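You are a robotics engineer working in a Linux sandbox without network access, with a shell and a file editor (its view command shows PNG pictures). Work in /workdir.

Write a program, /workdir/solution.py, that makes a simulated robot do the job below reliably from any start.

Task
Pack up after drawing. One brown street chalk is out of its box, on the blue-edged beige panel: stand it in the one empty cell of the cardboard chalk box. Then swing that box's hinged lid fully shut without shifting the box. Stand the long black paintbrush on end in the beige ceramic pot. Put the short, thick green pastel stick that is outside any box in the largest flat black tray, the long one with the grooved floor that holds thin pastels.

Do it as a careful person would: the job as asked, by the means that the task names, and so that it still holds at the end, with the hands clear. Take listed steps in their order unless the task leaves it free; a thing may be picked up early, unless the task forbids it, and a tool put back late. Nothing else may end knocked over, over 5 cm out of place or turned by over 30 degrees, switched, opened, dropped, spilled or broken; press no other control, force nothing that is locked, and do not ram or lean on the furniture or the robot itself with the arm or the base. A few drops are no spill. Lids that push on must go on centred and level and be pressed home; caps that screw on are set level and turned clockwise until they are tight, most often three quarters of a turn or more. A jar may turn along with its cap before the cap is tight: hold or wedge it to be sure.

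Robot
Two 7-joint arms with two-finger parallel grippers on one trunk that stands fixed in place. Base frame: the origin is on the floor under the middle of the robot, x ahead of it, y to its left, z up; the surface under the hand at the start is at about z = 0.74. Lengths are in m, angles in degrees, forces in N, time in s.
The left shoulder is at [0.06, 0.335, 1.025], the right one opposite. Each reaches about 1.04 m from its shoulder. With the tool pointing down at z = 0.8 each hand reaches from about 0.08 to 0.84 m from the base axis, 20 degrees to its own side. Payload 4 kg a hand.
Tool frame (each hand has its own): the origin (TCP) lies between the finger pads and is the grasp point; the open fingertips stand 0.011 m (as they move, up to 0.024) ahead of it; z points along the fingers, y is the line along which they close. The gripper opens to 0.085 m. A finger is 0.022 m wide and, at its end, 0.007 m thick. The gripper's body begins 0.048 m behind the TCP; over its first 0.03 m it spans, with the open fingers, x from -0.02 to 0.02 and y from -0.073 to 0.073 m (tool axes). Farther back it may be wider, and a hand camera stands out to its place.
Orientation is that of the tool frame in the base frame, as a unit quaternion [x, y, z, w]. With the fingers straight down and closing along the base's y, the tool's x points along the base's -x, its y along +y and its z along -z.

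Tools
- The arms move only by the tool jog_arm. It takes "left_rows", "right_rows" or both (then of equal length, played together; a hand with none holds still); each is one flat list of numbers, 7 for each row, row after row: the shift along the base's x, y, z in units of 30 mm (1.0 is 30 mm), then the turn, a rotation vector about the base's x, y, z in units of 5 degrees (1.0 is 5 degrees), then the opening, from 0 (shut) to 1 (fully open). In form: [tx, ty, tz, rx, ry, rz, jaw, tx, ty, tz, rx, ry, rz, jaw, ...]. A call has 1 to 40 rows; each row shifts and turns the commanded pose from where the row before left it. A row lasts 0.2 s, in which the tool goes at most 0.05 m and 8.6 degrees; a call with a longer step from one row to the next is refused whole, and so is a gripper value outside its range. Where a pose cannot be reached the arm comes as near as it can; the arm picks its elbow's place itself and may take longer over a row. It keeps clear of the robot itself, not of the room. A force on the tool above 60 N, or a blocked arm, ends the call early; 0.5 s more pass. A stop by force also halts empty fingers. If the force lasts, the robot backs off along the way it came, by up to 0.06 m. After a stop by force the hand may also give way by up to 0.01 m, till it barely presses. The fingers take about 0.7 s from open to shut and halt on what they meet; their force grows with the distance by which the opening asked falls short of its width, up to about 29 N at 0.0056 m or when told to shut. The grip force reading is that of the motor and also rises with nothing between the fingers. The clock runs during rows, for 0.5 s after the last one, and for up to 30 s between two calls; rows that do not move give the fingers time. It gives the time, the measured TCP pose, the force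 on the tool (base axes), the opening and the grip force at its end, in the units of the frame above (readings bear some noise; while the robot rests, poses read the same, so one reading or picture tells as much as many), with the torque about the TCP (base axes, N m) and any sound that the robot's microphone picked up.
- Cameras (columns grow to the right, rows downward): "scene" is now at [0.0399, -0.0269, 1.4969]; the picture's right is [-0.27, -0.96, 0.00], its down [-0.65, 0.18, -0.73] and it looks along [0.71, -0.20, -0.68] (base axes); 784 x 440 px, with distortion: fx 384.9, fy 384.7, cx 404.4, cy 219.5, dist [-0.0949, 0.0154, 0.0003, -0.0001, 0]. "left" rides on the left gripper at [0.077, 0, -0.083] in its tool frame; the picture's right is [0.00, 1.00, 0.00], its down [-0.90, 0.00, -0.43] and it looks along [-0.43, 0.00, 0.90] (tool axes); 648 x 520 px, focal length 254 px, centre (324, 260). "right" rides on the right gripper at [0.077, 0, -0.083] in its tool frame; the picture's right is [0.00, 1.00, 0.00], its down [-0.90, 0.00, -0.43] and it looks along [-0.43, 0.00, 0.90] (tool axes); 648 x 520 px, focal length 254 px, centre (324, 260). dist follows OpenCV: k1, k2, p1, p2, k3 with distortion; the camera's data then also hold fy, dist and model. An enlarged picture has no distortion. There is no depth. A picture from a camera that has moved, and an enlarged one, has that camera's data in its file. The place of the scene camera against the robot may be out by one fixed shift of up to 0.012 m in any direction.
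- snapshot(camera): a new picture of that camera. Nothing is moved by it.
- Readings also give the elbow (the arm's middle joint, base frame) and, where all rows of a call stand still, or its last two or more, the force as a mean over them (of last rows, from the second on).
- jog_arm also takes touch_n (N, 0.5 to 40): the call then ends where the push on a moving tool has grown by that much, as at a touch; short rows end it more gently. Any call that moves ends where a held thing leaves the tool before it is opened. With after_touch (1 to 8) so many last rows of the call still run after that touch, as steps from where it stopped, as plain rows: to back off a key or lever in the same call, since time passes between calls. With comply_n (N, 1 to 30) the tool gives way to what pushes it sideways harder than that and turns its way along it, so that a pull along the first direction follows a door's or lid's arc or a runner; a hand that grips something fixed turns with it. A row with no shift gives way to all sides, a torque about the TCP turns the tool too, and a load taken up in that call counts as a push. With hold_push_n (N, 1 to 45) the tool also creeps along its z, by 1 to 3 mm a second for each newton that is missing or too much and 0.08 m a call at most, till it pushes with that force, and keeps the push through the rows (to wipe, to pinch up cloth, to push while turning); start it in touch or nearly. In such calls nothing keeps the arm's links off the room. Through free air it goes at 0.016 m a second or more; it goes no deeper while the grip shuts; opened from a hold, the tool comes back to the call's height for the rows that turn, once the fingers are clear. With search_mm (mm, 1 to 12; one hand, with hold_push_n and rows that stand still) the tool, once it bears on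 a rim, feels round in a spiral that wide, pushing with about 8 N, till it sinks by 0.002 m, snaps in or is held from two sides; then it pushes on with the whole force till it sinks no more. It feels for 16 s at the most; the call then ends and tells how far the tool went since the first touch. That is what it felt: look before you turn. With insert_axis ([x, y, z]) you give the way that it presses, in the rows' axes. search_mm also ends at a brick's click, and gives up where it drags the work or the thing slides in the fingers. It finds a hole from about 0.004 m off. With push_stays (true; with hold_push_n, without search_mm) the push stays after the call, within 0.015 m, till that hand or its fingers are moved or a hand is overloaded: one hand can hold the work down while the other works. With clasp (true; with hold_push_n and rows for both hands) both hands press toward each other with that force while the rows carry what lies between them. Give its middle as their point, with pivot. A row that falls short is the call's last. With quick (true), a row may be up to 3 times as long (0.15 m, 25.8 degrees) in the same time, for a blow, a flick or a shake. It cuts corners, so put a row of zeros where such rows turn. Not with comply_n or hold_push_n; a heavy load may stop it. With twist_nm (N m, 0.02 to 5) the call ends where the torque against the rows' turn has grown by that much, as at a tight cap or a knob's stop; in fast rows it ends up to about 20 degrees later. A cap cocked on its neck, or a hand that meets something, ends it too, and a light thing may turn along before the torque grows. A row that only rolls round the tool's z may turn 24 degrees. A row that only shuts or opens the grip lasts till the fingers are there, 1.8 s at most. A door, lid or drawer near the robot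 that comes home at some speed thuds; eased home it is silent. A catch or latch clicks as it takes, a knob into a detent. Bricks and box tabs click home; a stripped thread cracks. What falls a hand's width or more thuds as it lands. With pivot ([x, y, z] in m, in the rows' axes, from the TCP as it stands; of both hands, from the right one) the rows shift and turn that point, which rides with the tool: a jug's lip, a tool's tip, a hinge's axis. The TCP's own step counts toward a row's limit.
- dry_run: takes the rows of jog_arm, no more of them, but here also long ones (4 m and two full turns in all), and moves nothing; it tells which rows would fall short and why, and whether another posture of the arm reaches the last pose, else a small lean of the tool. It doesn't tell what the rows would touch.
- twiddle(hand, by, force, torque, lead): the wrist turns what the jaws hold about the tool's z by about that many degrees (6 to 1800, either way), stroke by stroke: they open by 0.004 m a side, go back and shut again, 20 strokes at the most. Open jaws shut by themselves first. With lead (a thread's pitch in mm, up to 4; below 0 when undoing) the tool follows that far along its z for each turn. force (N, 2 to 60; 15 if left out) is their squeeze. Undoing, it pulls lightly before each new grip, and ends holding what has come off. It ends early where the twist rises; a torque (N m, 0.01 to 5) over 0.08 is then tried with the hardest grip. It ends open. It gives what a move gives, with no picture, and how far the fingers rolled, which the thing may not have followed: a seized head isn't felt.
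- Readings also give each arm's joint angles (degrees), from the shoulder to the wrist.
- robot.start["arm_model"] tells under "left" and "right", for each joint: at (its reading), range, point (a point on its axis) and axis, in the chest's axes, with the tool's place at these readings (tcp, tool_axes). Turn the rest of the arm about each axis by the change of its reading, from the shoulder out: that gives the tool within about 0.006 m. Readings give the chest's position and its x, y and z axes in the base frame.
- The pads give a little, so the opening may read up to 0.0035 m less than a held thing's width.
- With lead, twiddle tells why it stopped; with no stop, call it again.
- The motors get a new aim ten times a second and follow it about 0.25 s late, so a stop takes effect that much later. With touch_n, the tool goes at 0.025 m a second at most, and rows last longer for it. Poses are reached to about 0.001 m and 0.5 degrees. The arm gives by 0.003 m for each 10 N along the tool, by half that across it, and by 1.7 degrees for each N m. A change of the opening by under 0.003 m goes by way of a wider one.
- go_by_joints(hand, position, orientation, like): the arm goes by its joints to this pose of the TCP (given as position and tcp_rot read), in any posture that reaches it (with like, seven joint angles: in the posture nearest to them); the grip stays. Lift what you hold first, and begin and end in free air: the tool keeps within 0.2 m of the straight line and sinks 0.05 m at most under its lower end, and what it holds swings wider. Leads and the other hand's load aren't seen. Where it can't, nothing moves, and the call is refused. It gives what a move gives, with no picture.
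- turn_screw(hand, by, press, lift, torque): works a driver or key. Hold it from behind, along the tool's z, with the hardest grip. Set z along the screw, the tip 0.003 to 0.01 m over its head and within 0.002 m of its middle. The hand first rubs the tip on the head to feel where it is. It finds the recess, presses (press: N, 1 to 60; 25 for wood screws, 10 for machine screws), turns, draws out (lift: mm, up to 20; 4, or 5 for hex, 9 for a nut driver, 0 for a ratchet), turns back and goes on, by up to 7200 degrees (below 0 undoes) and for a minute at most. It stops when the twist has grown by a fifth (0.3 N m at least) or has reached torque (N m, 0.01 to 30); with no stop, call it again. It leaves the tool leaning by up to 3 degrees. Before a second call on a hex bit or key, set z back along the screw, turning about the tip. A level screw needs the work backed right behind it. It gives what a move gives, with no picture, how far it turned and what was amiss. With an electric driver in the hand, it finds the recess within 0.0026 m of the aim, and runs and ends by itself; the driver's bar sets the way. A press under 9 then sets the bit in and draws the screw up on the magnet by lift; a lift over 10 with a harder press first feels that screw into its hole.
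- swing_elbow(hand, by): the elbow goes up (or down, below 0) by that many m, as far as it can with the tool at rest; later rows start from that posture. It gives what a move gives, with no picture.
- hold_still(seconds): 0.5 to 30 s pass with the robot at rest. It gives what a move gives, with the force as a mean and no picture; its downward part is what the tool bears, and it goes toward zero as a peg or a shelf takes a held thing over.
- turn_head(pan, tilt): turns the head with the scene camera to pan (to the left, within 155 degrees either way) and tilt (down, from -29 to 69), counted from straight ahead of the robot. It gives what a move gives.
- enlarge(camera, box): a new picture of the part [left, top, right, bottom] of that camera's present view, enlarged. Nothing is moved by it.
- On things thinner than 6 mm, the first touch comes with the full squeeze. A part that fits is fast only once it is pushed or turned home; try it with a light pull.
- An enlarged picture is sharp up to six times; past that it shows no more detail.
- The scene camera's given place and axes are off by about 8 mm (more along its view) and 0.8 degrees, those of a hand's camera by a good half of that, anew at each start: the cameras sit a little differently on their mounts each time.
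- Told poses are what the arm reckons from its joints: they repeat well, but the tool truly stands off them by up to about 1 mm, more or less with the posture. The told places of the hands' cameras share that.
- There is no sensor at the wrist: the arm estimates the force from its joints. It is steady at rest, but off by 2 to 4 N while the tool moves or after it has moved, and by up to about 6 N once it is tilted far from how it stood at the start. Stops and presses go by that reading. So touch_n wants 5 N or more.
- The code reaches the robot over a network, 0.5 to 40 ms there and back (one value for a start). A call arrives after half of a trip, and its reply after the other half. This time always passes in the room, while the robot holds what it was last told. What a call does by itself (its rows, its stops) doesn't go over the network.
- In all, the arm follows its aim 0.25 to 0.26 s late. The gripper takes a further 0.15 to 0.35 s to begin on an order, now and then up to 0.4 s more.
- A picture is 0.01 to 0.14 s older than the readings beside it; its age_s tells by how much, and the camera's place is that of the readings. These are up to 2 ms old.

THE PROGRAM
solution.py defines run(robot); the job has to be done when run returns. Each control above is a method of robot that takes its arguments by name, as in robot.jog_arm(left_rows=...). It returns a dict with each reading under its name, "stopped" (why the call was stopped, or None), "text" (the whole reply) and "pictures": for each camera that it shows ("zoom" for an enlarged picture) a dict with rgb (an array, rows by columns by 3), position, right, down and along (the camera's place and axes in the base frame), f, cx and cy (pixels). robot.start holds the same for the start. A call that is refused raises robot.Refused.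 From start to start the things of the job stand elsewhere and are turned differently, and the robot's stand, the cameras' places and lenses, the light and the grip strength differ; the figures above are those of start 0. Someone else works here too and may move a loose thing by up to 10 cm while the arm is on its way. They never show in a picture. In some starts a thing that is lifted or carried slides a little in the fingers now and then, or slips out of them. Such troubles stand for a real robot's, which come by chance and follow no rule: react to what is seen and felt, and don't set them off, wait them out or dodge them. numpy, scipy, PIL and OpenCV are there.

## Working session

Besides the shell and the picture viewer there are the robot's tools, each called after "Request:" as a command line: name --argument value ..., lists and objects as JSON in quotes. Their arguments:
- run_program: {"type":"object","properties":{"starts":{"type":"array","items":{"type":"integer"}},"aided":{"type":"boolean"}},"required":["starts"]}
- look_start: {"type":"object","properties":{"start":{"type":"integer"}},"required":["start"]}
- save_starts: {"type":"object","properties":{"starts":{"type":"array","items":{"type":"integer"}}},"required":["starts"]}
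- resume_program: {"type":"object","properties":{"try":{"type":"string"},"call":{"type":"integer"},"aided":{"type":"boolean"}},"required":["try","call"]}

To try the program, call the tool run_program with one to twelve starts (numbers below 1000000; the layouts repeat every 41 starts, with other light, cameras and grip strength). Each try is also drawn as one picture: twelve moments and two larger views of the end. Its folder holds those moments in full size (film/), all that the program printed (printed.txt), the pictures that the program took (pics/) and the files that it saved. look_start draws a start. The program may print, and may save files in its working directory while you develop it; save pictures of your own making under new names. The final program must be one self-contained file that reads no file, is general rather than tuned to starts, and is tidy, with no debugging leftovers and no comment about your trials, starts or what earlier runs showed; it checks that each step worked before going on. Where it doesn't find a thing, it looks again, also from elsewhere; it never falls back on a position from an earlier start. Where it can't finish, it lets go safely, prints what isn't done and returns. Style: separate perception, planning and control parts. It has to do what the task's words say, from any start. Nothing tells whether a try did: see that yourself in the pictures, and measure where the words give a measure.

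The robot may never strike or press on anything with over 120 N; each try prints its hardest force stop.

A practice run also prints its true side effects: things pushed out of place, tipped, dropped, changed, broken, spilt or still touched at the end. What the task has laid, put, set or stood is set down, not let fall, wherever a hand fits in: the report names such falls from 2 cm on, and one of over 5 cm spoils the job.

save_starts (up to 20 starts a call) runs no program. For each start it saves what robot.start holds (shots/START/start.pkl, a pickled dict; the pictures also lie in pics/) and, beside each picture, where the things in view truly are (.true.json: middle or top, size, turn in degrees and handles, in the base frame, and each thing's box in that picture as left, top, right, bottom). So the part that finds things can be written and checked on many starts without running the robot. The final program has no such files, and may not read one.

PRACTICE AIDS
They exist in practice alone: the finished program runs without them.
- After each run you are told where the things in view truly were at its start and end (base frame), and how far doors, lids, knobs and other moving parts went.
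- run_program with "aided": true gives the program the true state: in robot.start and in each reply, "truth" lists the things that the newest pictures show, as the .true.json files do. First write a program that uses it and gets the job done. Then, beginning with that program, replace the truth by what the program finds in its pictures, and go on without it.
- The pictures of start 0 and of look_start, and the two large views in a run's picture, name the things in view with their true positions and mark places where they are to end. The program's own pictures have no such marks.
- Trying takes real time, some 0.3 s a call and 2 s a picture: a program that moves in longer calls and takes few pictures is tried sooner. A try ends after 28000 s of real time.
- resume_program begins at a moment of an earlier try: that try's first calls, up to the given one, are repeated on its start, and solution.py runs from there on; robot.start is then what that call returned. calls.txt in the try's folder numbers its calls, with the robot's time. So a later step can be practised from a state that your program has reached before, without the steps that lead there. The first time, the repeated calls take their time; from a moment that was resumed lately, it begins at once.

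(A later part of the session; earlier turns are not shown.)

Request:
run_program --starts '[1,2,3,4,5,6]' --aided true

```text
start 1: the program ran to its end; ended at 254 s after 119 calls; force stops 0; side effects: green half stick was dropped, not set down; soft half stick was let fall 14 cm into its place; picture: runs/013_start1/film.png
truly, at the start (base frame, m): street chalk middle [0.969, 0.212, 0.761], turned -135.0 degrees; empty cell of the chalk box top [0.641, 0.178, 0.743], turned -135.0 degrees; chalk box lid middle [0.7, 0.078, 0.875], turned to 101.0 degrees (shut 0.0, open 112.0); bristle brush middle [0.679, -0.099, 0.746], turned -132.0 degrees; pencil pot middle [0.986, -0.129, 0.788], turned -78.0 degrees; soft half stick middle [0.559, 0.181, 0.747], turned 80.0 degrees; slotted pastel tray top [0.938, -0.541, 0.752], turned -135.0 degrees; street chalk middle [0.579, 0.116, 0.778], turned -149.0 degrees; street chalk middle [0.6, 0.137, 0.778], turned -149.0 degrees; street chalk middle [0.621, 0.157, 0.778], turned -149.0 degrees; street chalk middle [0.599, 0.096, 0.778], turned -149.0 degrees; street chalk middle [0.62, 0.117, 0.778], turned -149.0 degrees; electric pencil sharpener middle [0.601, -0.297, 0.801], turned -135.0 degrees; street chalk middle [0.641, 0.137, 0.778], turned -149.0 degrees; street chalk middle [0.619, 0.076, 0.778], turned -149.0 degrees; street chalk middle [0.662, 0.199, 0.778], turned -149.0 degrees
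truly, at the end (base frame, m): empty cell of the chalk box top [0.641, 0.178, 0.743], turned -135.0 degrees; chalk box lid middle [0.649, 0.129, 0.816], turned to -0.0 degrees (shut 0.0, open 112.0); bristle brush middle [1.013, -0.122, 0.84], turned 13.0 degrees; pencil pot middle [0.986, -0.129, 0.788], turned -78.0 degrees; soft half stick middle [0.816, -0.285, 0.747], turned 125.0 degrees; slotted pastel tray top [0.938, -0.541, 0.752], turned -135.0 degrees
truly, parts that move: chalk box lid turns from 0 (shut) to 112 (open) degrees: 101 at the start, -0 to 101 on the way, -0 at the end; fixative spray trigger turns from 0 (shut) to 20 (open) degrees: -0 at the start, -0 to -0 on the way, -0 at the end
1, 0.747] y80.0 t0; pot [0.986, -0.129, 0.788] y-78.0 t0 
plan brush Grasp(skew=180, dip=90, camera_up=False, station=0.025, cost=0.0) [   9.   51.  -39.   36. -151.  -98.   17.] [ 1.0003 -0.1258  0.9899]
[177] rod_brush brush [0.679, -0.099, 0.746] y-132.0 t0 tool[-25.8  -0.1 139.9] w0.0379
[178] rod_brush brush [0.679, -0.099, 0.746] y-132.0 t0 tool[-25.2   0.5  54.9] w0.0379
[181] at_brush brush [0.679, -0.099, 0.746] y-132.0 t0 tool[-25.3  -0.4  19.3] w0.0379
[184] lifted_brush brush [0.679, -0.099, 0.797] y-132.0 t1 tool[-25.7  -0.3  18.9] w0.0124
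[191] pot brush [0.885, -0.15, 0.96] y12.0 t73 tool[-25.8  -0.5  18.5] w0.0124
[191] pot brush [0.885, -0.15, 0.96] y12.0 t73 tool[-25.8  -0.5  18.5] w0.0124
[193] pot brush [1.011, -0.124, 0.959] y12.0 t73 tool[-26.   -0.2  19.3] w0.0124
[193] pot brush [1.011, -0.124, 0.96] y12.0 t73 tool[-25.1  -0.2  19. ] w0.0124
brush down True 0.7434747121039272 [-1.2 -1.5  0.3]
[202] brush_down brush [1.011, -0.123, 0.85] y12.0 t72 tool[-26.1  -0.6  18.4]; pot [0.986, -0.129, 0.788] y-78.0 t0 tool[-92.9  -0.3  12.3] w0.0124
[208] pot brush [1.013, -0.122, 0.84] y13.0 t57 tool[-35.2  -1.6 104. ]; pot [0.986, -0.129, 0.788] y-78.0 t0 tool[-93.1  -0.7  92.9] w0.03
[208] pot brush [1.013, -0.122, 0.84] y13.0 t57 tool[-35.2  -1.6 104. ]; pot [0.986, -0.129, 0.788] y-78.0 t0 tool[-93.1  -0.7  92.9] w0.03
[217] survey cell [0.641, 0.178, 0.743] -135.0; chalk [0.64, 0.178, 0.778] y-70.0 t90; brush [1.013, -0.122, 0.84] y13.0 t57; stick [0.559, 0.181, 0.747] y80.0 t0; pot [0.986, -0.129, 0.788] y-78.0 t0 
plan stick Grasp(skew=270, dip=28, camera_up=True, station=0.0, cost=1.6025) [  68.   48.   -1.   66. -112.  -70.   73.] [ 0.8121 -0.4329  0.774 ]
[232] rod_stick chalk [0.64, 0.178, 0.778] y-70.0 t90 tool[-48.5 -11.2 130.4]; stick [0.559, 0.181, 0.747] y80.0 t0 tool[-113.9   -0.2   74.4] w0.064
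[233] rod_stick chalk [0.64, 0.178, 0.778] y-70.0 t90 tool[ 24.6 -11.   89.6]; stick [0.559, 0.181, 0.747] y80.0 t0 tool[-40.2   0.2  32.9] w0.064
[235] at_stick chalk [0.64, 0.178, 0.778] y-70.0 t90 tool[ 58.8 -10.7  72.3]; stick [0.559, 0.181, 0.747] y80.0 t0 tool[-6.5  0.4 16.2] w0.064
FAILED put_stick stopped in row 25 (right hand): the arm was blocked (upper arm on something outside); the commanded pose is now the measured one
[254] survey cell [0.641, 0.178, 0.743] -135.0; chalk [0.64, 0.178, 0.778] y-70.0 t90; brush [1.013, -0.122, 0.84] y13.0 t57; stick [0.816, -0.285, 0.747] y125.0 t180; pot [0.986, -0.129, 0.788] y-78.0 t0

start 2: the program crashed; ended at 17 s after 8 calls; force stops 0; side effects: none; picture: runs/013_start2/film.png
truly, at the start (base frame, m): street chalk middle [0.969, 0.212, 0.761], turned -135.0 degrees; chalk box lid middle [0.7, 0.078, 0.875], turned to 101.0 degrees (shut 0.0, open 112.0); bristle brush middle [0.718, -0.09, 0.746], turned -133.0 degrees; pencil pot middle [0.966, -0.211, 0.788], turned 9.0 degrees; soft half stick middle [0.482, -0.132, 0.747], turned -78.0 degrees; slotted pastel tray top [0.938, -0.541, 0.752], turned -135.0 degrees; street chalk middle [0.579, 0.116, 0.778], turned -149.0 degrees; street chalk middle [0.6, 0.136, 0.778], turned -149.0 degrees; street chalk middle [0.599, 0.096, 0.778], turned -149.0 degrees; street chalk middle [0.621, 0.157, 0.778], turned -149.0 degrees; street chalk middle [0.62, 0.116, 0.778], turned -149.0 degrees; street chalk middle [0.619, 0.076, 0.778], turned -149.0 degrees; street chalk middle [0.641, 0.137, 0.778], turned -149.0 degrees; street chalk middle [0.64, 0.097, 0.779], turned -149.0 degrees; street chalk middle [0.639, 0.056, 0.778], turned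 -149.0 degrees; street chalk middle [0.661, 0.158, 0.778], turned -149.0 degrees
truly, at the end (base frame, m): street chalk middle [0.969, 0.212, 0.761], turned -135.0 degrees; chalk box lid middle [0.7, 0.078, 0.875], turned to 101.0 degrees (shut 0.0, open 112.0); bristle brush middle [0.718, -0.09, 0.746], turned -133.0 degrees; pencil pot middle [0.966, -0.211, 0.788], turned 9.0 degrees; soft half stick middle [0.482, -0.132, 0.747], turned -78.0 degrees; slotted pastel tray top [0.938, -0.541, 0.752], turned -135.0 degrees
truly, parts that move: chalk box lid turns from 0 (shut) to 112 (open) degrees: 101 at the start, 101 to 101 on the way, 101 at the end
Traceback (most recent call last):
  File "solution.py", line 1461, in run
    job.look_round(); step()
    ~~~~~~~~~~~~~~^^
  File "solution.py", line 1211, in look_round
    self.scene = self.eyes.survey()
                 ~~~~~~~~~~~~~~~~^^
  File "solution.py", line 1429, in survey
    sc=Scene(s.mkbox(),s.mk('chalk'),s.mk('brush'),s.mk('stick'),np.array(s.T['pencil pot']['centre']),Pose(np.array([0.938,-0.541,0.752])+sh,turn(UP*-135)),np.array([0.83,-0.19,0.77])+sh,np.array([0.601,-0.297,0.8])+sh)
             ~~~~~~~^^
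  File "solution.py", line 1415, in mkbox
    e=s.T['empty cell of the chalk box']; R=turn(UP*e['yaw']); b=Box(Pose(np.zeros(3),R),s.T['chalk box lid']['now'],(1,0))
      ~~~^^^^^^^^^^^^^^^^^^^^^^^^^^^^^^^
KeyError: 'empty cell of the chalk box'

start 3: the program ran to its end; ended at 244 s after 118 calls; force stops 0; side effects: none; picture: runs/013_start3/film.png
truly, at the start (base frame, m): street chalk middle [1.004, 0.177, 0.761], turned -135.0 degrees; empty cell of the chalk box top [0.677, 0.143, 0.743], turned -135.0 degrees; chalk box lid middle [0.735, 0.043, 0.875], turned to 101.0 degrees (shut 0.0, open 112.0); bristle brush middle [0.714, -0.134, 0.746], turned -132.0 degrees; pencil pot middle [0.974, -0.132, 0.788], turned -135.0 degrees; soft half stick middle [0.499, -0.122, 0.747], turned 136.0 degrees; street chalk middle [0.614, 0.08, 0.778], turned -149.0 degrees; street chalk middle [0.635, 0.101, 0.778], turned -149.0 degrees; street chalk middle [0.656, 0.122, 0.778], turned -149.0 degrees; street chalk middle [0.634, 0.06, 0.778], turned -149.0 degrees; street chalk middle [0.655, 0.081, 0.778], turned -149.0 degrees; street chalk middle [0.676, 0.102, 0.778], turned -149.0 degrees; street chalk middle [0.654, 0.04, 0.778], turned -149.0 degrees; street chalk middle [0.698, 0.163, 0.778], turned -149.0 degrees; street chalk middle [0.675, 0.061, 0.779], turned -149.0 degrees; street chalk middle [0.697, 0.123, 0.778], turned -149.0 degrees
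truly, at the end (base frame, m): empty cell of the chalk box top [0.677, 0.143, 0.743], turned -135.0 degrees; chalk box lid middle [0.685, 0.093, 0.816], turned to -0.0 degrees (shut 0.0, open 112.0); bristle brush middle [1.0, -0.123, 0.839], turned 15.0 degrees; pencil pot middle [0.974, -0.132, 0.788], turned -135.0 degrees; soft half stick middle [0.499, -0.122, 0.747], turned 136.0 degrees; slotted pastel tray top [0.974, -0.576, 0.752], turned -135.0 degrees
truly, parts that move: chalk box lid turns from 0 (shut) to 112 (open) degrees: 101 at the start, -0 to 101 on the way, -0 at the end; fixative spray trigger turns from 0 (shut) to 20 (open) degrees: -0 at the start, -0 to -0 on the way, -0 at the end
8] y-135.0 t0 
lid True [0.6452 0.1235 0.8439] False
[151] lid chalk [0.677, 0.144, 0.778] y-76.0 t90 tool[ 44.6  24.6 161.8] w0.0
[162] survey cell [0.677, 0.143, 0.743] -135.0; chalk [0.677, 0.144, 0.778] y-76.0 t90; brush [0.714, -0.134, 0.746] y-132.0 t0; stick [0.499, -0.122, 0.747] y136.0 t0; pot [0.974, -0.132, 0.788] y-135.0 t0 
plan brush Grasp(skew=180, dip=90, camera_up=False, station=0.025, cost=0.0) [  10.   49.  -20.   35.   15.   97. -153.] [ 0.9883 -0.1288  0.9899]
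[175] rod_brush brush [0.714, -0.134, 0.746] y-132.0 t0 tool[-24.9  -0.6 140.6] w0.0383
[176] rod_brush brush [0.714, -0.134, 0.746] y-132.0 t0 tool[-25.2   0.1  55.3] w0.0383
[178] at_brush brush [0.714, -0.134, 0.746] y-132.0 t0 tool[-25.7   0.5  19.2] w0.0383
[181] lifted_brush brush [0.715, -0.134, 0.797] y-132.0 t1 tool[-26.   -0.4  18.7] w0.0124
[189] pot brush [0.873, -0.154, 0.96] y13.0 t73 tool[-25.6   0.6  18.9] w0.0124
[189] pot brush [0.873, -0.154, 0.96] y13.0 t73 tool[-25.6   0.6  18.9] w0.0124
[190] pot brush [1.0, -0.127, 0.961] y12.0 t73 tool[-25.5   0.9  19.4] w0.0124
[190] pot brush [1.0, -0.127, 0.961] y12.0 t73 tool[-25.5   0.9  19.4] w0.0124
brush down True 0.7429677616259339 [ 0.   2.7 -1. ]
[200] brush_down brush [0.999, -0.127, 0.85] y13.0 t72 tool[-25.8   0.8  18.5]; pot [0.974, -0.132, 0.788] y-135.0 t0 tool[-92.5   1.   12.4] w0.0124
[206] pot brush [1.0, -0.123, 0.839] y15.0 t57 tool[-35.   -2.8 103.8]; pot [0.974, -0.132, 0.788] y-135.0 t0 tool[-91.7   1.   92.7] w0.03
[206] pot brush [1.0, -0.123, 0.839] y15.0 t57 tool[-35.   -2.8 103.8]; pot [0.974, -0.132, 0.788] y-135.0 t0 tool[-91.7   1.   92.7] w0.03
[214] survey cell [0.677, 0.143, 0.743] -135.0; chalk [0.677, 0.144, 0.778] y-76.0 t90; brush [1.0, -0.123, 0.839] y15.0 t57; stick [0.499, -0.122, 0.747] y136.0 t0; pot [0.974, -0.132, 0.788] y-135.0 t0 
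plan stick Grasp(skew=180, dip=70, camera_up=True, station=0.0, cost=0.0) [ 32.  23.  -9.  85.  25.  72. -92.] [ 0.8532 -0.4572  0.78  ]
[225] rod_stick stick [0.499, -0.122, 0.747] y136.0 t0 tool[-44.9  -0.2 134.5] w0.04
[226] rod_stick stick [0.499, -0.122, 0.747] y136.0 t0 tool[-15.5   0.9  53.3] w0.04
[228] at_stick stick [0.499, -0.122, 0.747] y136.0 t0 tool[-3.5  0.3 21.5] w0.04
FAILED put_stick no clear way for the right hand and its load
[244] survey cell [0.677, 0.143, 0.743] -135.0; chalk [0.677, 0.144, 0.778] y-76.0 t90; brush [1.0, -0.123, 0.839] y15.0 t57; stick [0.499, -0.122, 0.747] y136.0 t0; pot [0.974, -0.132, 0.788] y-135.0 t0

start 4: the program ran to its end; ended at 248 s after 137 calls; force stops 0; side effects: none; picture: runs/013_start4/film.png
truly, at the start (base frame, m): street chalk middle [0.969, 0.212, 0.761], turned -135.0 degrees; empty cell of the chalk box top [0.641, 0.178, 0.743], turned -135.0 degrees; chalk box lid middle [0.7, 0.078, 0.875], turned to 101.0 degrees (shut 0.0, open 112.0); bristle brush middle [0.518, -0.082, 0.746], turned 44.0 degrees; pencil pot middle [0.916, -0.235, 0.788], turned 133.0 degrees; soft half stick middle [0.505, 0.024, 0.747], turned -168.0 degrees; slotted pastel tray top [0.938, -0.541, 0.752], turned -135.0 degrees; street chalk middle [0.579, 0.116, 0.778], turned -149.0 degrees; street chalk middle [0.6, 0.137, 0.778], turned -149.0 degrees; street chalk middle [0.599, 0.096, 0.778], turned -149.0 degrees; street chalk middle [0.621, 0.157, 0.778], turned -149.0 degrees; street chalk middle [0.62, 0.117, 0.778], turned -149.0 degrees; street chalk middle [0.619, 0.076, 0.778], turned -149.0 degrees; street chalk middle [0.641, 0.137, 0.778], turned -149.0 degrees; street chalk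 middle [0.64, 0.097, 0.779], turned -149.0 degrees; electric pencil sharpener middle [0.601, -0.297, 0.801], turned -135.0 degrees
truly, at the end (base frame, m): empty cell of the chalk box top [0.641, 0.178, 0.743], turned -135.0 degrees; chalk box lid middle [0.649, 0.129, 0.816], turned to -0.0 degrees (shut 0.0, open 112.0); bristle brush middle [0.944, -0.232, 0.839], turned 5.0 degrees; pencil pot middle [0.916, -0.235, 0.788], turned 133.0 degrees; soft half stick middle [0.822, -0.423, 0.758], turned 135.0 degrees; slotted pastel tray top [0.938, -0.541, 0.752], turned -135.0 degrees
truly, parts that move: chalk box lid turns from 0 (shut) to 112 (open) degrees: 101 at the start, -0 to 101 on the way, -0 at the end; fixative spray trigger turns from 0 (shut) to 20 (open) degrees: -0 at the start, -0 to -0 on the way, -0 at the end
d_brush brush [0.57, -0.063, 0.746] y43.0 t0 tool[-24.2   0.4 140.4]; stick [0.505, 0.024, 0.747] y-168.0 t0 tool[ -12.1 -107.5  139.2] w0.0383
[181] rod_brush brush [0.57, -0.063, 0.746] y43.0 t0 tool[-24.6  -0.2  54.8]; stick [0.505, 0.024, 0.747] y-168.0 t0 tool[ -12.4 -108.1   54.1] w0.0383
[183] at_brush brush [0.57, -0.063, 0.746] y43.0 t0 tool[-25.6   0.4  19.5]; stick [0.505, 0.024, 0.747] y-168.0 t0 tool[ -13.5 -107.6   18.8] w0.0383
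[186] lifted_brush brush [0.57, -0.064, 0.796] y44.0 t1 tool[-25.6   0.8  19.9]; stick [0.505, 0.024, 0.747] y-168.0 t0 tool[ -13.6 -107.9   68.8] w0.0124
[191] pot brush [0.814, -0.245, 0.96] y9.0 t73 tool[-25.2  -0.4  19.5] w0.0124
[191] pot brush [0.814, -0.245, 0.959] y9.0 t73 tool[-26.1  -0.4  19.8] w0.0124
[193] pot brush [0.942, -0.231, 0.961] y7.0 t73 tool[-25.3  -0.2  19.5] w0.0124
[193] pot brush [0.942, -0.231, 0.96] y8.0 t73 tool[-26.2  -0.2  19.8] w0.0124
brush down True 0.7432344219010188 [ 1.6 -2.7  2.5]
[201] brush_down brush [0.942, -0.231, 0.851] y8.0 t73 tool[-25.5   0.2  18.9]; pot [0.916, -0.235, 0.788] y133.0 t0 tool[-93.4   1.3  11.4] w0.0124
[208] pot brush [0.944, -0.232, 0.839] y5.0 t57 tool[-36.2   0.9 104.9]; pot [0.916, -0.235, 0.788] y133.0 t0 tool[-93.2   1.   92.8] w0.0297
[208] pot brush [0.944, -0.232, 0.839] y5.0 t57 tool[-36.2   0.9 104.9]; pot [0.916, -0.235, 0.788] y133.0 t0 tool[-93.2   1.   92.8] w0.0297
[216] survey cell [0.641, 0.178, 0.743] -135.0; chalk [0.641, 0.178, 0.778] y-76.0 t90; brush [0.944, -0.232, 0.839] y5.0 t57; stick [0.505, 0.024, 0.747] y-168.0 t0; pot [0.916, -0.235, 0.788] y133.0 t0 
plan stick Grasp(skew=180, dip=70, camera_up=True, station=0.0, cost=0.0) [ 34.  25. -16.  82.  22.  59. -44.] [ 0.8172 -0.4222  0.78  ]
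[224] rod_stick stick [0.505, 0.024, 0.747] y-168.0 t0 tool[-44.4  -0.4 133.6] w0.0397
[225] rod_stick stick [0.505, 0.024, 0.747] y-168.0 t0 tool[-15.3   0.1  54.2] w0.0397
[227] at_stick stick [0.505, 0.024, 0.747] y-168.0 t0 tool[-4.   0.3 21.1] w0.0397
[235] over_tray stick [0.82, -0.426, 0.848] y135.0 t0 tool[-3.8 -0.1 21.4] w0.014
[236] over_rest stick [0.82, -0.424, 0.789] y135.0 t1 tool[-4.  -0.3 21.3] w0.014
set down True [ 0.0001 -0.0002  0.0006]
[243] in_tray stick [0.822, -0.423, 0.758] y135.0 t32 tool[-17.3  -3.6  59.9] w0.0275
[248] survey cell [0.641, 0.178, 0.743] -135.0; chalk [0.641, 0.178, 0.778] y-76.0 t90; brush [0.944, -0.232, 0.839] y5.0 t57; stick [0.822, -0.423, 0.758] y135.0 t32; pot [0.916, -0.235, 0.788] y133.0 t0

start 5: the program ran to its end; ended at 247 s after 130 calls; force stops 0; side effects: none; picture: runs/013_start5/film.png
truly, at the start (base frame, m): street chalk middle [0.969, 0.212, 0.761], turned -135.0 degrees; empty cell of the chalk box top [0.641, 0.178, 0.743], turned -135.0 degrees; chalk box lid middle [0.7, 0.078, 0.875], turned to 101.0 degrees (shut 0.0, open 112.0); bristle brush middle [0.679, -0.099, 0.746], turned -132.0 degrees; pencil pot middle [1.012, -0.259, 0.788], turned 170.0 degrees; soft half stick middle [0.552, -0.018, 0.747], turned -102.0 degrees; slotted pastel tray top [0.938, -0.541, 0.752], turned -135.0 degrees; street chalk middle [0.579, 0.116, 0.778], turned -149.0 degrees; street chalk middle [0.6, 0.137, 0.778], turned -149.0 degrees; street chalk middle [0.599, 0.096, 0.778], turned -149.0 degrees; street chalk middle [0.621, 0.157, 0.778], turned -149.0 degrees; electric pencil sharpener middle [0.601, -0.297, 0.801], turned -135.0 degrees; street chalk middle [0.62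, 0.117, 0.778], turned -149.0 degrees; street chalk middle [0.619, 0.076, 0.778], turned -149.0 degrees; street chalk middle [0.641, 0.137, 0.778], turned -149.0 degrees; street chalk middle [0.64, 0.097, 0.779], turned -149.0 degrees
truly, at the end (base frame, m): empty cell of the chalk box top [0.64, 0.179, 0.743], turned -135.0 degrees; chalk box lid middle [0.649, 0.129, 0.816], turned to -0.0 degrees (shut 0.0, open 112.0); bristle brush middle [1.039, -0.253, 0.839], turned 9.0 degrees; pencil pot middle [1.012, -0.259, 0.788], turned 170.0 degrees; soft half stick middle [0.822, -0.423, 0.758], turned 135.0 degrees; slotted pastel tray top [0.938, -0.541, 0.752], turned -135.0 degrees
truly, parts that move: chalk box lid turns from 0 (shut) to 112 (open) degrees: 101 at the start, -0 to 101.1 on the way, -0 at the end; fixative spray trigger turns from 0 (shut) to 20 (open) degrees: -0 at the start, -0 to -0 on the way, -0 at the end
   47.   17.   39.  -12.   95. -146.] [ 1.0266 -0.2578  0.9899]
[175] rod_brush brush [0.679, -0.099, 0.746] y-132.0 t0 tool[-24.6   0.2 139.7] w0.0375
[177] rod_brush brush [0.679, -0.099, 0.746] y-132.0 t0 tool[-25.3  -0.   55. ]; stick [0.552, -0.018, 0.747] y-102.0 t0 tool[ -0.5 148.6  53.7] w0.0375
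[179] at_brush brush [0.679, -0.099, 0.746] y-132.0 t0 tool[-24.9   0.5  19.5]; stick [0.552, -0.018, 0.747] y-102.0 t0 tool[ -0.1 149.1  18.2] w0.0375
[182] lifted_brush brush [0.679, -0.1, 0.796] y-131.0 t1 tool[-24.6  -0.   20.1]; stick [0.552, -0.018, 0.747] y-102.0 t0 tool[ -0.7 149.4  68.6] w0.0124
[190] pot brush [0.909, -0.269, 0.96] y6.0 t73 tool[-24.9   0.6  19.3] w0.0124
[190] pot brush [0.909, -0.269, 0.96] y6.0 t73 tool[-24.9   0.6  19.3] w0.0124
[192] pot brush [1.038, -0.257, 0.961] y7.0 t73 tool[-25.2   0.   19.2] w0.0124
[192] pot brush [1.038, -0.257, 0.961] y7.0 t73 tool[-25.2   0.   19.2] w0.0124
brush down False 0.742629110949268 [ 2.2 -2.9  5.4]
[200] brush_down brush [1.04, -0.256, 0.85] y7.0 t72 tool[-25.2   0.2  18.6]; pot [1.012, -0.259, 0.788] y170.0 t0 tool[-92.6   0.8   9. ] w0.0124
[207] pot brush [1.039, -0.253, 0.839] y9.0 t57 tool[-27.1  -4.  101. ]; pot [1.012, -0.259, 0.788] y170.0 t0 tool[-84.   -0.6  90.1] w0.0301
[207] pot brush [1.039, -0.253, 0.839] y9.0 t57 tool[-27.1  -4.  101. ]; pot [1.012, -0.259, 0.788] y170.0 t0 tool[-84.   -0.6  90.1] w0.0301
[215] survey cell [0.64, 0.179, 0.743] -135.0; chalk [0.64, 0.178, 0.778] y-89.0 t90; brush [1.039, -0.253, 0.839] y9.0 t57; stick [0.552, -0.018, 0.747] y-102.0 t0; pot [1.012, -0.259, 0.788] y170.0 t0 
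plan stick Grasp(skew=180, dip=70, camera_up=True, station=0.0, cost=0.0) [ 11.  31. -22.  73.  -5.  64.  51.] [ 0.8172 -0.4222  0.78  ]
[223] rod_stick stick [0.552, -0.018, 0.747] y-102.0 t0 tool[-45.   -0.5 133.3] w0.04
[224] rod_stick stick [0.552, -0.018, 0.747] y-102.0 t0 tool[-16.    0.4  53.7] w0.04
[226] at_stick stick [0.552, -0.018, 0.747] y-102.0 t0 tool[-2.5 -0.1 21.7] w0.04
[234] over_tray stick [0.82, -0.426, 0.849] y135.0 t1 tool[-3.8  0.6 21. ] w0.0139
[235] over_rest stick [0.82, -0.425, 0.789] y135.0 t1 tool[-3.7  0.3 21. ] w0.0139
set down True [0.0001 0.0007 0.0004]
[242] in_tray stick [0.822, -0.423, 0.758] y135.0 t32 tool[-17.7  -3.2  60.2] w0.0279
[247] survey cell [0.64, 0.179, 0.743] -135.0; chalk [0.64, 0.178, 0.778] y-89.0 t90; brush [1.039, -0.253, 0.839] y9.0 t57; stick [0.822, -0.423, 0.758] y135.0 t32; pot [1.012, -0.259, 0.788] y170.0 t0

start 6: the program ran to its end; ended at 250 s after 122 calls; force stops 0; side effects: none; picture: runs/013_start6/film.png
truly, at the start (base frame, m): street chalk middle [0.969, 0.212, 0.761], turned -135.0 degrees; empty cell of the chalk box top [0.641, 0.178, 0.743], turned -135.0 degrees; chalk box lid middle [0.7, 0.078, 0.875], turned to 101.0 degrees (shut 0.0, open 112.0); bristle brush middle [0.679, -0.099, 0.746], turned -132.0 degrees; pencil pot middle [1.009, -0.241, 0.788], turned 158.0 degrees; soft half stick middle [0.549, -0.146, 0.747], turned -150.0 degrees; slotted pastel tray top [0.938, -0.541, 0.752], turned -135.0 degrees; electric pencil sharpener middle [0.601, -0.297, 0.801], turned -135.0 degrees; street chalk middle [0.579, 0.116, 0.778], turned -149.0 degrees; street chalk middle [0.6, 0.137, 0.778], turned -149.0 degrees; street chalk middle [0.599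, 0.096, 0.778], turned -149.0 degrees; street chalk middle [0.621, 0.157, 0.778], turned -149.0 degrees; street chalk middle [0.62, 0.117, 0.778], turned -149.0 degrees; shavings tray middle [0.592, -0.288, 0.765], turned -135.0 degrees; street chalk middle [0.641, 0.137, 0.778], turned -149.0 degrees; street chalk middle [0.619, 0.076, 0.778], turned -149.0 degrees
truly, at the end (base frame, m): empty cell of the chalk box top [0.641, 0.178, 0.743], turned -135.0 degrees; chalk box lid middle [0.649, 0.129, 0.816], turned to -0.0 degrees (shut 0.0, open 112.0); bristle brush middle [1.037, -0.239, 0.839], turned 7.0 degrees; pencil pot middle [1.009, -0.241, 0.788], turned 158.0 degrees; soft half stick middle [0.82, -0.424, 0.759], turned -45.0 degrees; slotted pastel tray top [0.938, -0.541, 0.752], turned -135.0 degrees
truly, parts that move: chalk box lid turns from 0 (shut) to 112 (open) degrees: 101 at the start, -0 to 101 on the way, -0 at the end; fixative spray trigger turns from 0 (shut) to 20 (open) degrees: -0 at the start, -0 to -0 on the way, -0 at the end
96  0.9899]
[174] rod_brush brush [0.679, -0.099, 0.746] y-132.0 t0 tool[-24.4   0.9 140.3]; stick [0.549, -0.146, 0.747] y-150.0 t0 tool[ 97.   66.9 139.1] w0.0374
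[176] rod_brush brush [0.679, -0.099, 0.746] y-132.0 t0 tool[-25.9   0.2  53.8]; stick [0.549, -0.146, 0.747] y-150.0 t0 tool[96.2 64.9 52.2] w0.0374
[178] at_brush brush [0.679, -0.099, 0.746] y-132.0 t0 tool[-24.6   0.   19.5]; stick [0.549, -0.146, 0.747] y-150.0 t0 tool[97.5 64.8 19. ] w0.0374
[180] lifted_brush brush [0.678, -0.099, 0.796] y-132.0 t1 tool[-24.2   0.4  19.4]; stick [0.549, -0.146, 0.747] y-150.0 t0 tool[97.3 64.1 68.7] w0.0122
[188] pot brush [0.907, -0.25, 0.963] y6.0 t73 tool[-22.5  -0.5  20.1] w0.0122
[188] pot brush [0.907, -0.25, 0.963] y6.0 t73 tool[-22.5  -0.5  20.1] w0.0122
[190] pot brush [1.036, -0.238, 0.962] y7.0 t73 tool[-22.1  -0.5  20. ] w0.0122
[190] pot brush [1.036, -0.238, 0.962] y7.0 t73 tool[-22.1  -0.5  20. ] w0.0122
brush down True 0.7416170460811059 [3.6 1.9 1.1]
[199] brush_down brush [1.037, -0.238, 0.851] y6.0 t72 tool[-22.2  -0.1  19.5]; pot [1.009, -0.241, 0.788] y158.0 t0 tool[-90.7   0.3  10.6] w0.0122
[206] pot brush [1.037, -0.239, 0.839] y7.0 t57 tool[-33.2   1.1 104.1]; pot [1.009, -0.241, 0.788] y158.0 t0 tool[-90.2   0.6  92.3] w0.0299
[206] pot brush [1.037, -0.239, 0.839] y7.0 t57 tool[-33.2   1.1 104.1]; pot [1.009, -0.241, 0.788] y158.0 t0 tool[-90.2   0.6  92.3] w0.0299
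[214] survey cell [0.641, 0.178, 0.743] -135.0; chalk [0.641, 0.179, 0.778] y-84.0 t90; brush [1.037, -0.239, 0.839] y7.0 t57; stick [0.549, -0.146, 0.747] y-150.0 t0; pot [1.009, -0.241, 0.788] y158.0 t0 
plan stick Grasp(skew=0, dip=70, camera_up=False, station=0.0, cost=0.0) [ 21.  49.  -4.  37.   6. 113.   7.] [ 0.8172 -0.4222  0.78  ]
[222] rod_stick stick [0.549, -0.146, 0.747] y-150.0 t0 tool[ 45.7   0.1 133.6] w0.04
[223] rod_stick stick [0.549, -0.146, 0.747] y-150.0 t0 tool[14.8 -1.  54. ] w0.04
[225] at_stick stick [0.549, -0.146, 0.747] y-150.0 t0 tool[ 4.2  0.6 20.1] w0.04
[232] over_tray stick [0.822, -0.423, 0.851] y-45.0 t1 tool[ 3.5  1.  19.6] w0.014
[234] over_rest stick [0.82, -0.424, 0.789] y-45.0 t1 tool[ 4.   0.8 20.5] w0.014
set down True [-0.0001  0.0006 -0.0005]
[241] in_tray stick [0.82, -0.424, 0.759] y-45.0 t0 tool[16.7  0.4 58.2] w0.0281
[250] survey cell [0.641, 0.178, 0.743] -135.0; chalk [0.641, 0.179, 0.778] y-84.0 t90; brush [1.037, -0.239, 0.839] y7.0 t57; stick [0.82, -0.424, 0.759] y-45.0 t0; pot [1.009, -0.241, 0.788] y158.0 t0
```

```bash
cd /workdir; ls; ls dev dev/src runs; wc -l dev/src/*.py dev/*.py
```

```text
dev
pics
runs
shots
solution.py
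start0
dev:
aided.py
base.py
build.py
m.py
mont.py
pk.py
plantest.py
pt.py
src
tab.py

dev/src:
00_head.py
10_geometry.py
20_views.py
21_outlines.py
22_box.py
25_scene.py
30_planning.py
35_grasps.py
40_control.py
45_eyes.py
50_task.py

runs:
003_start0
004_start0
005_start0
006_start0
007_start0
008_start0
009_start0
010_start0
011_start0
012_start0
013_start1
013_start2
013_start3
013_start4
013_start5
013_start6
   44 dev/src/00_head.py
  197 dev/src/10_geometry.py
   63 dev/src/20_views.py
  170 dev/src/21_outlines.py
   86 dev/src/22_box.py
   29 dev/src/25_scene.py
  243 dev/src/30_planning.py
  178 dev/src/35_grasps.py
  110 dev/src/40_control.py
   46 dev/src/45_eyes.py
  214 dev/src/50_task.py
   87 dev/aided.py
   57 dev/base.py
    8 dev/build.py
    9 dev/m.py
   17 dev/mont.py
   10 dev/pk.py
   26 dev/plantest.py
   15 dev/pt.py
   18 dev/tab.py
 1627 total
```

```bash
cd /workdir/dev/src; cat 00_head.py 10_geometry.py 20_views.py
```

```text
"""Pack up after drawing: chalk into its box, lid shut, brush into the pot, green pastel into the tray.

The parts of this file, in order: measures, geometry, perception (pictures to places), planning
(places to arm paths), control (paths to robot calls) and the task's steps.
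Lengths are in metres and angles in degrees; places are in the robot's base frame.
"""
import itertools
from dataclasses import dataclass, replace

import cv2
import numpy as np
from scipy import ndimage
from scipy.optimize import least_squares
from scipy.spatial.transform import Rotation

# ======================================================================================
# Measures of the things and of the hand
# ======================================================================================

DESK_Z = 0.74
PANEL_Z = 0.749
WORK_AREA = (0.25, 1.25, -0.75, 0.60)       # x from, x to, y from, y to

CHALK_LENGTH, CHALK_RADIUS = 0.0707, 0.0125
STICK_LENGTH, STICK_RADIUS = 0.038, 0.007
BRUSH_LENGTH, BRUSH_RADIUS = 0.22, 0.006

BOX_WIDTH, BOX_DEPTH, BOX_WALL = 0.15, 0.116, 0.002
BOX_COLUMNS, BOX_ROWS = 5, 4
CELL_PITCH, DIVIDER_THICKNESS = (0.0293, 0.0282), 0.0013
BOX_FLOOR_Z, DIVIDER_Z, CHALK_TOP_Z, BOX_RIM_Z = 0.743, 0.8029, 0.8132, 0.815
HINGE_Z, LID_LENGTH = 0.816, 0.119

POT_RADIUS, POT_BORE = 0.0365, 0.032
POT_FLOOR_Z, POT_RIM_Z = 0.745, 0.835

TRAY_WIDTH, TRAY_LENGTH, TRAY_BAYS = 0.24, 0.454, 4
TRAY_FLOOR_Z, TRAY_RIM_Z = 0.752, 0.757

FULL_OPENING = 0.085
PAD_HALF_WIDTH, PAD_THICKNESS, PAD_LENGTH = 0.011, 0.007, 0.0375

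UP = np.array([0.0, 0.0, 1.0])


# ======================================================================================
# Geometry
# ======================================================================================

def unit(vector):
    return np.asarray(vector, float) / np.linalg.norm(vector)


def level(heading):
    """The level unit vector that has this heading."""
    return np.array([np.cos(np.radians(heading)), np.sin(np.radians(heading)), 0.0])


def heading_of(vector):
    return np.degrees(np.arctan2(vector[1], vector[0]))


def wrapped(angle, period=360.0):
    return (angle + period / 2) % period - period / 2


def angle_between(a, b):
    return np.degrees(np.arctan2(np.linalg.norm(np.cross(a, b)), np.dot(a, b)))


def turn(vector):
    """The matrix of a rotation vector given in degrees."""
    return cv2.Rodrigues(np.radians(np.asarray(vector, float)))[0]


def turn_vector(matrix):
    return Rotation.from_matrix(matrix).as_rotvec(degrees=True)


def swing(a, b):
    """The rotation vector of the smallest turn from direction a to direction b."""
    axis = np.cross(a, b)
    return axis / max(np.linalg.norm(axis), 1e-12) * angle_between(a, b)


def aim(heading, dip, camera_up):
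    """Tool axes for fingers that point along a heading, dipped below level, and close level."""
    ahead, sin, cos = level(heading), np.sin(np.radians(dip)), np.cos(np.radians(dip))
    z = ahead * cos - UP * sin
    x = (ahead * sin + UP * cos) * (1 if camera_up else -1)
    return np.column_stack([x, np.cross(z, x), z])


def fingertip_lead(opening):
    """How far the fingertips stand ahead of the TCP."""
    return 0.024 - 0.013 * (opening / FULL_OPENING) ** 2.6


@dataclass
class Pose:
    p: np.ndarray
    R: np.ndarray

    def moved(self, shift):
        return Pose(self.p + shift, self.R)

    def raised(self, height):
        return self.moved(UP * height)

    def apply(self, points):
        return np.asarray(points) @ self.R.T + self.p

    def inverse(self):
        return Pose(-self.R.T @ self.p, self.R.T)

    def __matmul__(self, other):
        return Pose(self.apply(other.p), self.R @ other.R)

    def gap_to(self, other):
        """Distance and angle to another pose."""
        return np.linalg.norm(other.p - self.p), np.linalg.norm(turn_vector(other.R @ self.R.T))


@dataclass
class Rod:
    """A chalk, a pastel stick or a brush; a brush's axis points to its bristles."""
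    centre: np.ndarray
    axis: np.ndarray
    length: float
    radius: float

    @staticmethod
    def between(start, end, radius):
        return Rod((start + end) / 2, unit(end - start), np.linalg.norm(end - start), radius)

    def at(self, distance):
        return self.centre + np.multiply.outer(distance, self.axis)

    def carried(self, pose):
        return replace(self, centre=pose.apply(self.centre), axis=pose.R @ self.axis)

    def towards(self, direction):
        """The same rod, its axis turned end for end if it points against the direction."""
        return replace(self, axis=self.axis if self.axis @ direction >= 0 else -self.axis)

    @property
    def tilt(self):
        return abs(90 - angle_between(self.axis, UP))

    @property
    def foot_z(self):
        sin = abs(self.axis[2])
        return self.centre[2] - sin * self.length / 2 - np.sqrt(max(1 - sin * sin, 0)) * self.radius

    def surface(self, rings=2, spokes=48):
        side = unit(np.cross(self.axis, UP if abs(self.axis[2]) < 0.9 else level(0)))
        angles = np.linspace(0, 2 * np.pi, spokes, endpoint=False)[:, None]
        ring = self.radius * (np.cos(angles) * side + np.sin(angles) * np.cross(self.axis, side))
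        middles = self.at(np.linspace(-0.5, 0.5, rings) * self.length)
        return (middles[:, None] + ring).reshape(-1, 3)


@dataclass
class Box:
    """The chalk box. Its own x runs along the hinge, its y to the hinge's side, its z is height."""
    pose: Pose
    lid_angle: float = 100.0
    empty_cell: tuple = None

    @staticmethod
    def cell_xy(column, row):
        return (column - (BOX_COLUMNS - 1) / 2) * CELL_PITCH[0], (row - (BOX_ROWS - 1) / 2) * CELL_PITCH[1]

    @staticmethod
    def cells():
        return list(itertools.product(range(BOX_COLUMNS), range(BOX_ROWS)))

    @property
    def back(self):
        return self.pose.R[:, 1]

    @property
    def middle(self):
        return self.pose.apply([0, 0, CHALK_TOP_Z])

    def cell_point(self, z):
        return self.pose.apply([*self.cell_xy(*self.empty_cell), z])

    def corners(self, margin=0.0):
        x, y = BOX_WIDTH / 2 + margin, BOX_DEPTH / 2 + margin
        return self.pose.apply([[-x, -y, BOX_RIM_Z], [x, -y, BOX_RIM_Z], [x, y, BOX_RIM_Z], [-x, y, BOX_RIM_Z]])

    def chalks(self):
        return [Rod(self.pose.apply([*self.cell_xy(*cell), CHALK_TOP_Z - CHALK_LENGTH / 2]), UP, CHALK_LENGTH, CHALK_RADIUS)
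                for cell in self.cells() if cell != self.empty_cell]

    def lid_point(self, along, radius, angle, off=0.0):
        """A point `radius` from the hinge and `off` outside the lid's face, with the lid at `angle`."""
        sin, cos = np.sin(np.radians(angle)), np.cos(np.radians(angle))
        local = np.broadcast_arrays(along, BOX_DEPTH / 2 - radius * cos + off * sin,
                                    HINGE_Z + radius * sin + off * cos)
        return self.pose.apply(np.stack(local, -1))

    def covers(self, point, margin=0.0):
        x, y, _ = self.pose.inverse().apply(point)
        return abs(x) < BOX_WIDTH / 2 + margin and abs(y) < BOX_DEPTH / 2 + margin


@dataclass
class Grid:
    """A level grid of square cells; rows run along y and columns along x."""
    x0: float
    y0: float
    shape: tuple
    cell: float

    @staticmethod
    def over(x0, x1, y0, y1, cell):
        return Grid(x0, y0, (round((y1 - y0) / cell) + 1, round((x1 - x0) / cell) + 1), cell)

    @staticmethod
    def around(point, reach, cell):
        return Grid.over(point[0] - reach, point[0] + reach, point[1] - reach, point[1] + reach, cell)

    def point(self, column, row, z):
        return np.stack(np.broadcast_arrays(self.x0 + column * self.cell, self.y0 + row * self.cell, z), -1)

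    def points(self, z):
        rows, columns = np.indices(self.shape)
        return self.point(columns, rows, z)

    def index(self, points):
        points = np.asarray(points)
        rows = np.rint((points[..., 1] - self.y0) / self.cell).astype(int)
        columns = np.rint((points[..., 0] - self.x0) / self.cell).astype(int)
        return np.clip(rows, 0, self.shape[0] - 1), np.clip(columns, 0, self.shape[1] - 1)

    def disc(self, radius):
        size = 2 * round(radius / self.cell) + 1
        return cv2.getStructuringElement(cv2.MORPH_ELLIPSE, (size, size))

# ======================================================================================
# Perception: pictures
# ======================================================================================

# How far a camera may be from its told pose: shifts and turns in its own axes.
SCENE_CAMERA_SPREAD = [0.007, 0.007, 0.01, 0.6, 0.6, 0.6]
HAND_CAMERA_SPREAD = [0.003, 0.003, 0.005, 0.3, 0.3, 0.3]


@dataclass
class View:
    """A picture with its camera, whose x is the picture's right, y its down and z the line of sight."""
    rgb: np.ndarray
    camera: Pose
    focal: np.ndarray
    centre: np.ndarray
    radial: tuple = (0.0, 0.0)
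    desk: np.ndarray = None     # the bare desk's colour in this camera

    @staticmethod
    def of(picture):
        axes = np.column_stack([picture["right"], picture["down"], picture["along"]])
        return View(np.asarray(picture["rgb"]), Pose(np.array(picture["position"]), Rotation.from_matrix(axes).as_matrix()),
                    np.array([picture["f"], picture.get("fy", picture["f"])]), np.array([picture["cx"], picture["cy"]]),
                    tuple(picture.get("dist", (0.0, 0.0))[:2]))

    def nudged(self, values):
        """The view with its camera shifted by three values and turned by three more, in its own axes."""
        return replace(self, camera=self.camera @ Pose(values[:3], turn(values[3:6])))

    def project(self, points):
        """Pixel (column, row) of each point; far outside the picture for what the lens can't see."""
        local = (np.asarray(points) - self.camera.p) @ self.camera.R
        flat = local[..., :2] / np.maximum(local[..., 2:], 1e-6)
        square = np.minimum((flat ** 2).sum(-1, keepdims=True), 4.0)
        return self.centre - 0.5 + self.focal * flat * (1 + self.radial[0] * square + self.radial[1] * square ** 2)

    def shows(self, points, border=1.0):
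        pixels = self.project(points)
        return ((pixels > border) & (pixels < np.array(self.rgb.shape[1::-1]) - 1 - border)).all(-1)

    def sample(self, points, image=None):
        return sample_pixels(self.rgb if image is None else image, self.project(points))

    def tones(self, colours):
        """Lightness, redness and blueness of colours, as logarithms against those of the desk."""
        red, green, blue = np.moveaxis(np.log((colours + 3.0) / (self.desk + 3.0)), -1, 0)
        return (red + green + blue) / 3, red - green, blue - green

    def pixel_size(self, point):
        return np.linalg.norm(point - self.camera.p) / self.focal[0]


def sample_pixels(image, pixels):
    """The image's values at an array of rows by columns of (column, row) places."""
    return cv2.remap(image, np.clip(pixels, -1e4, 1e4).astype(np.float32), None, cv2.INTER_LINEAR,
                     borderMode=cv2.BORDER_REPLICATE)


def chalk_brown(light, red, blue):
    return (red > 0.2) & (red < 0.75) & (blue < 0.08) & (blue > -0.55) & (light < 0.2)
```

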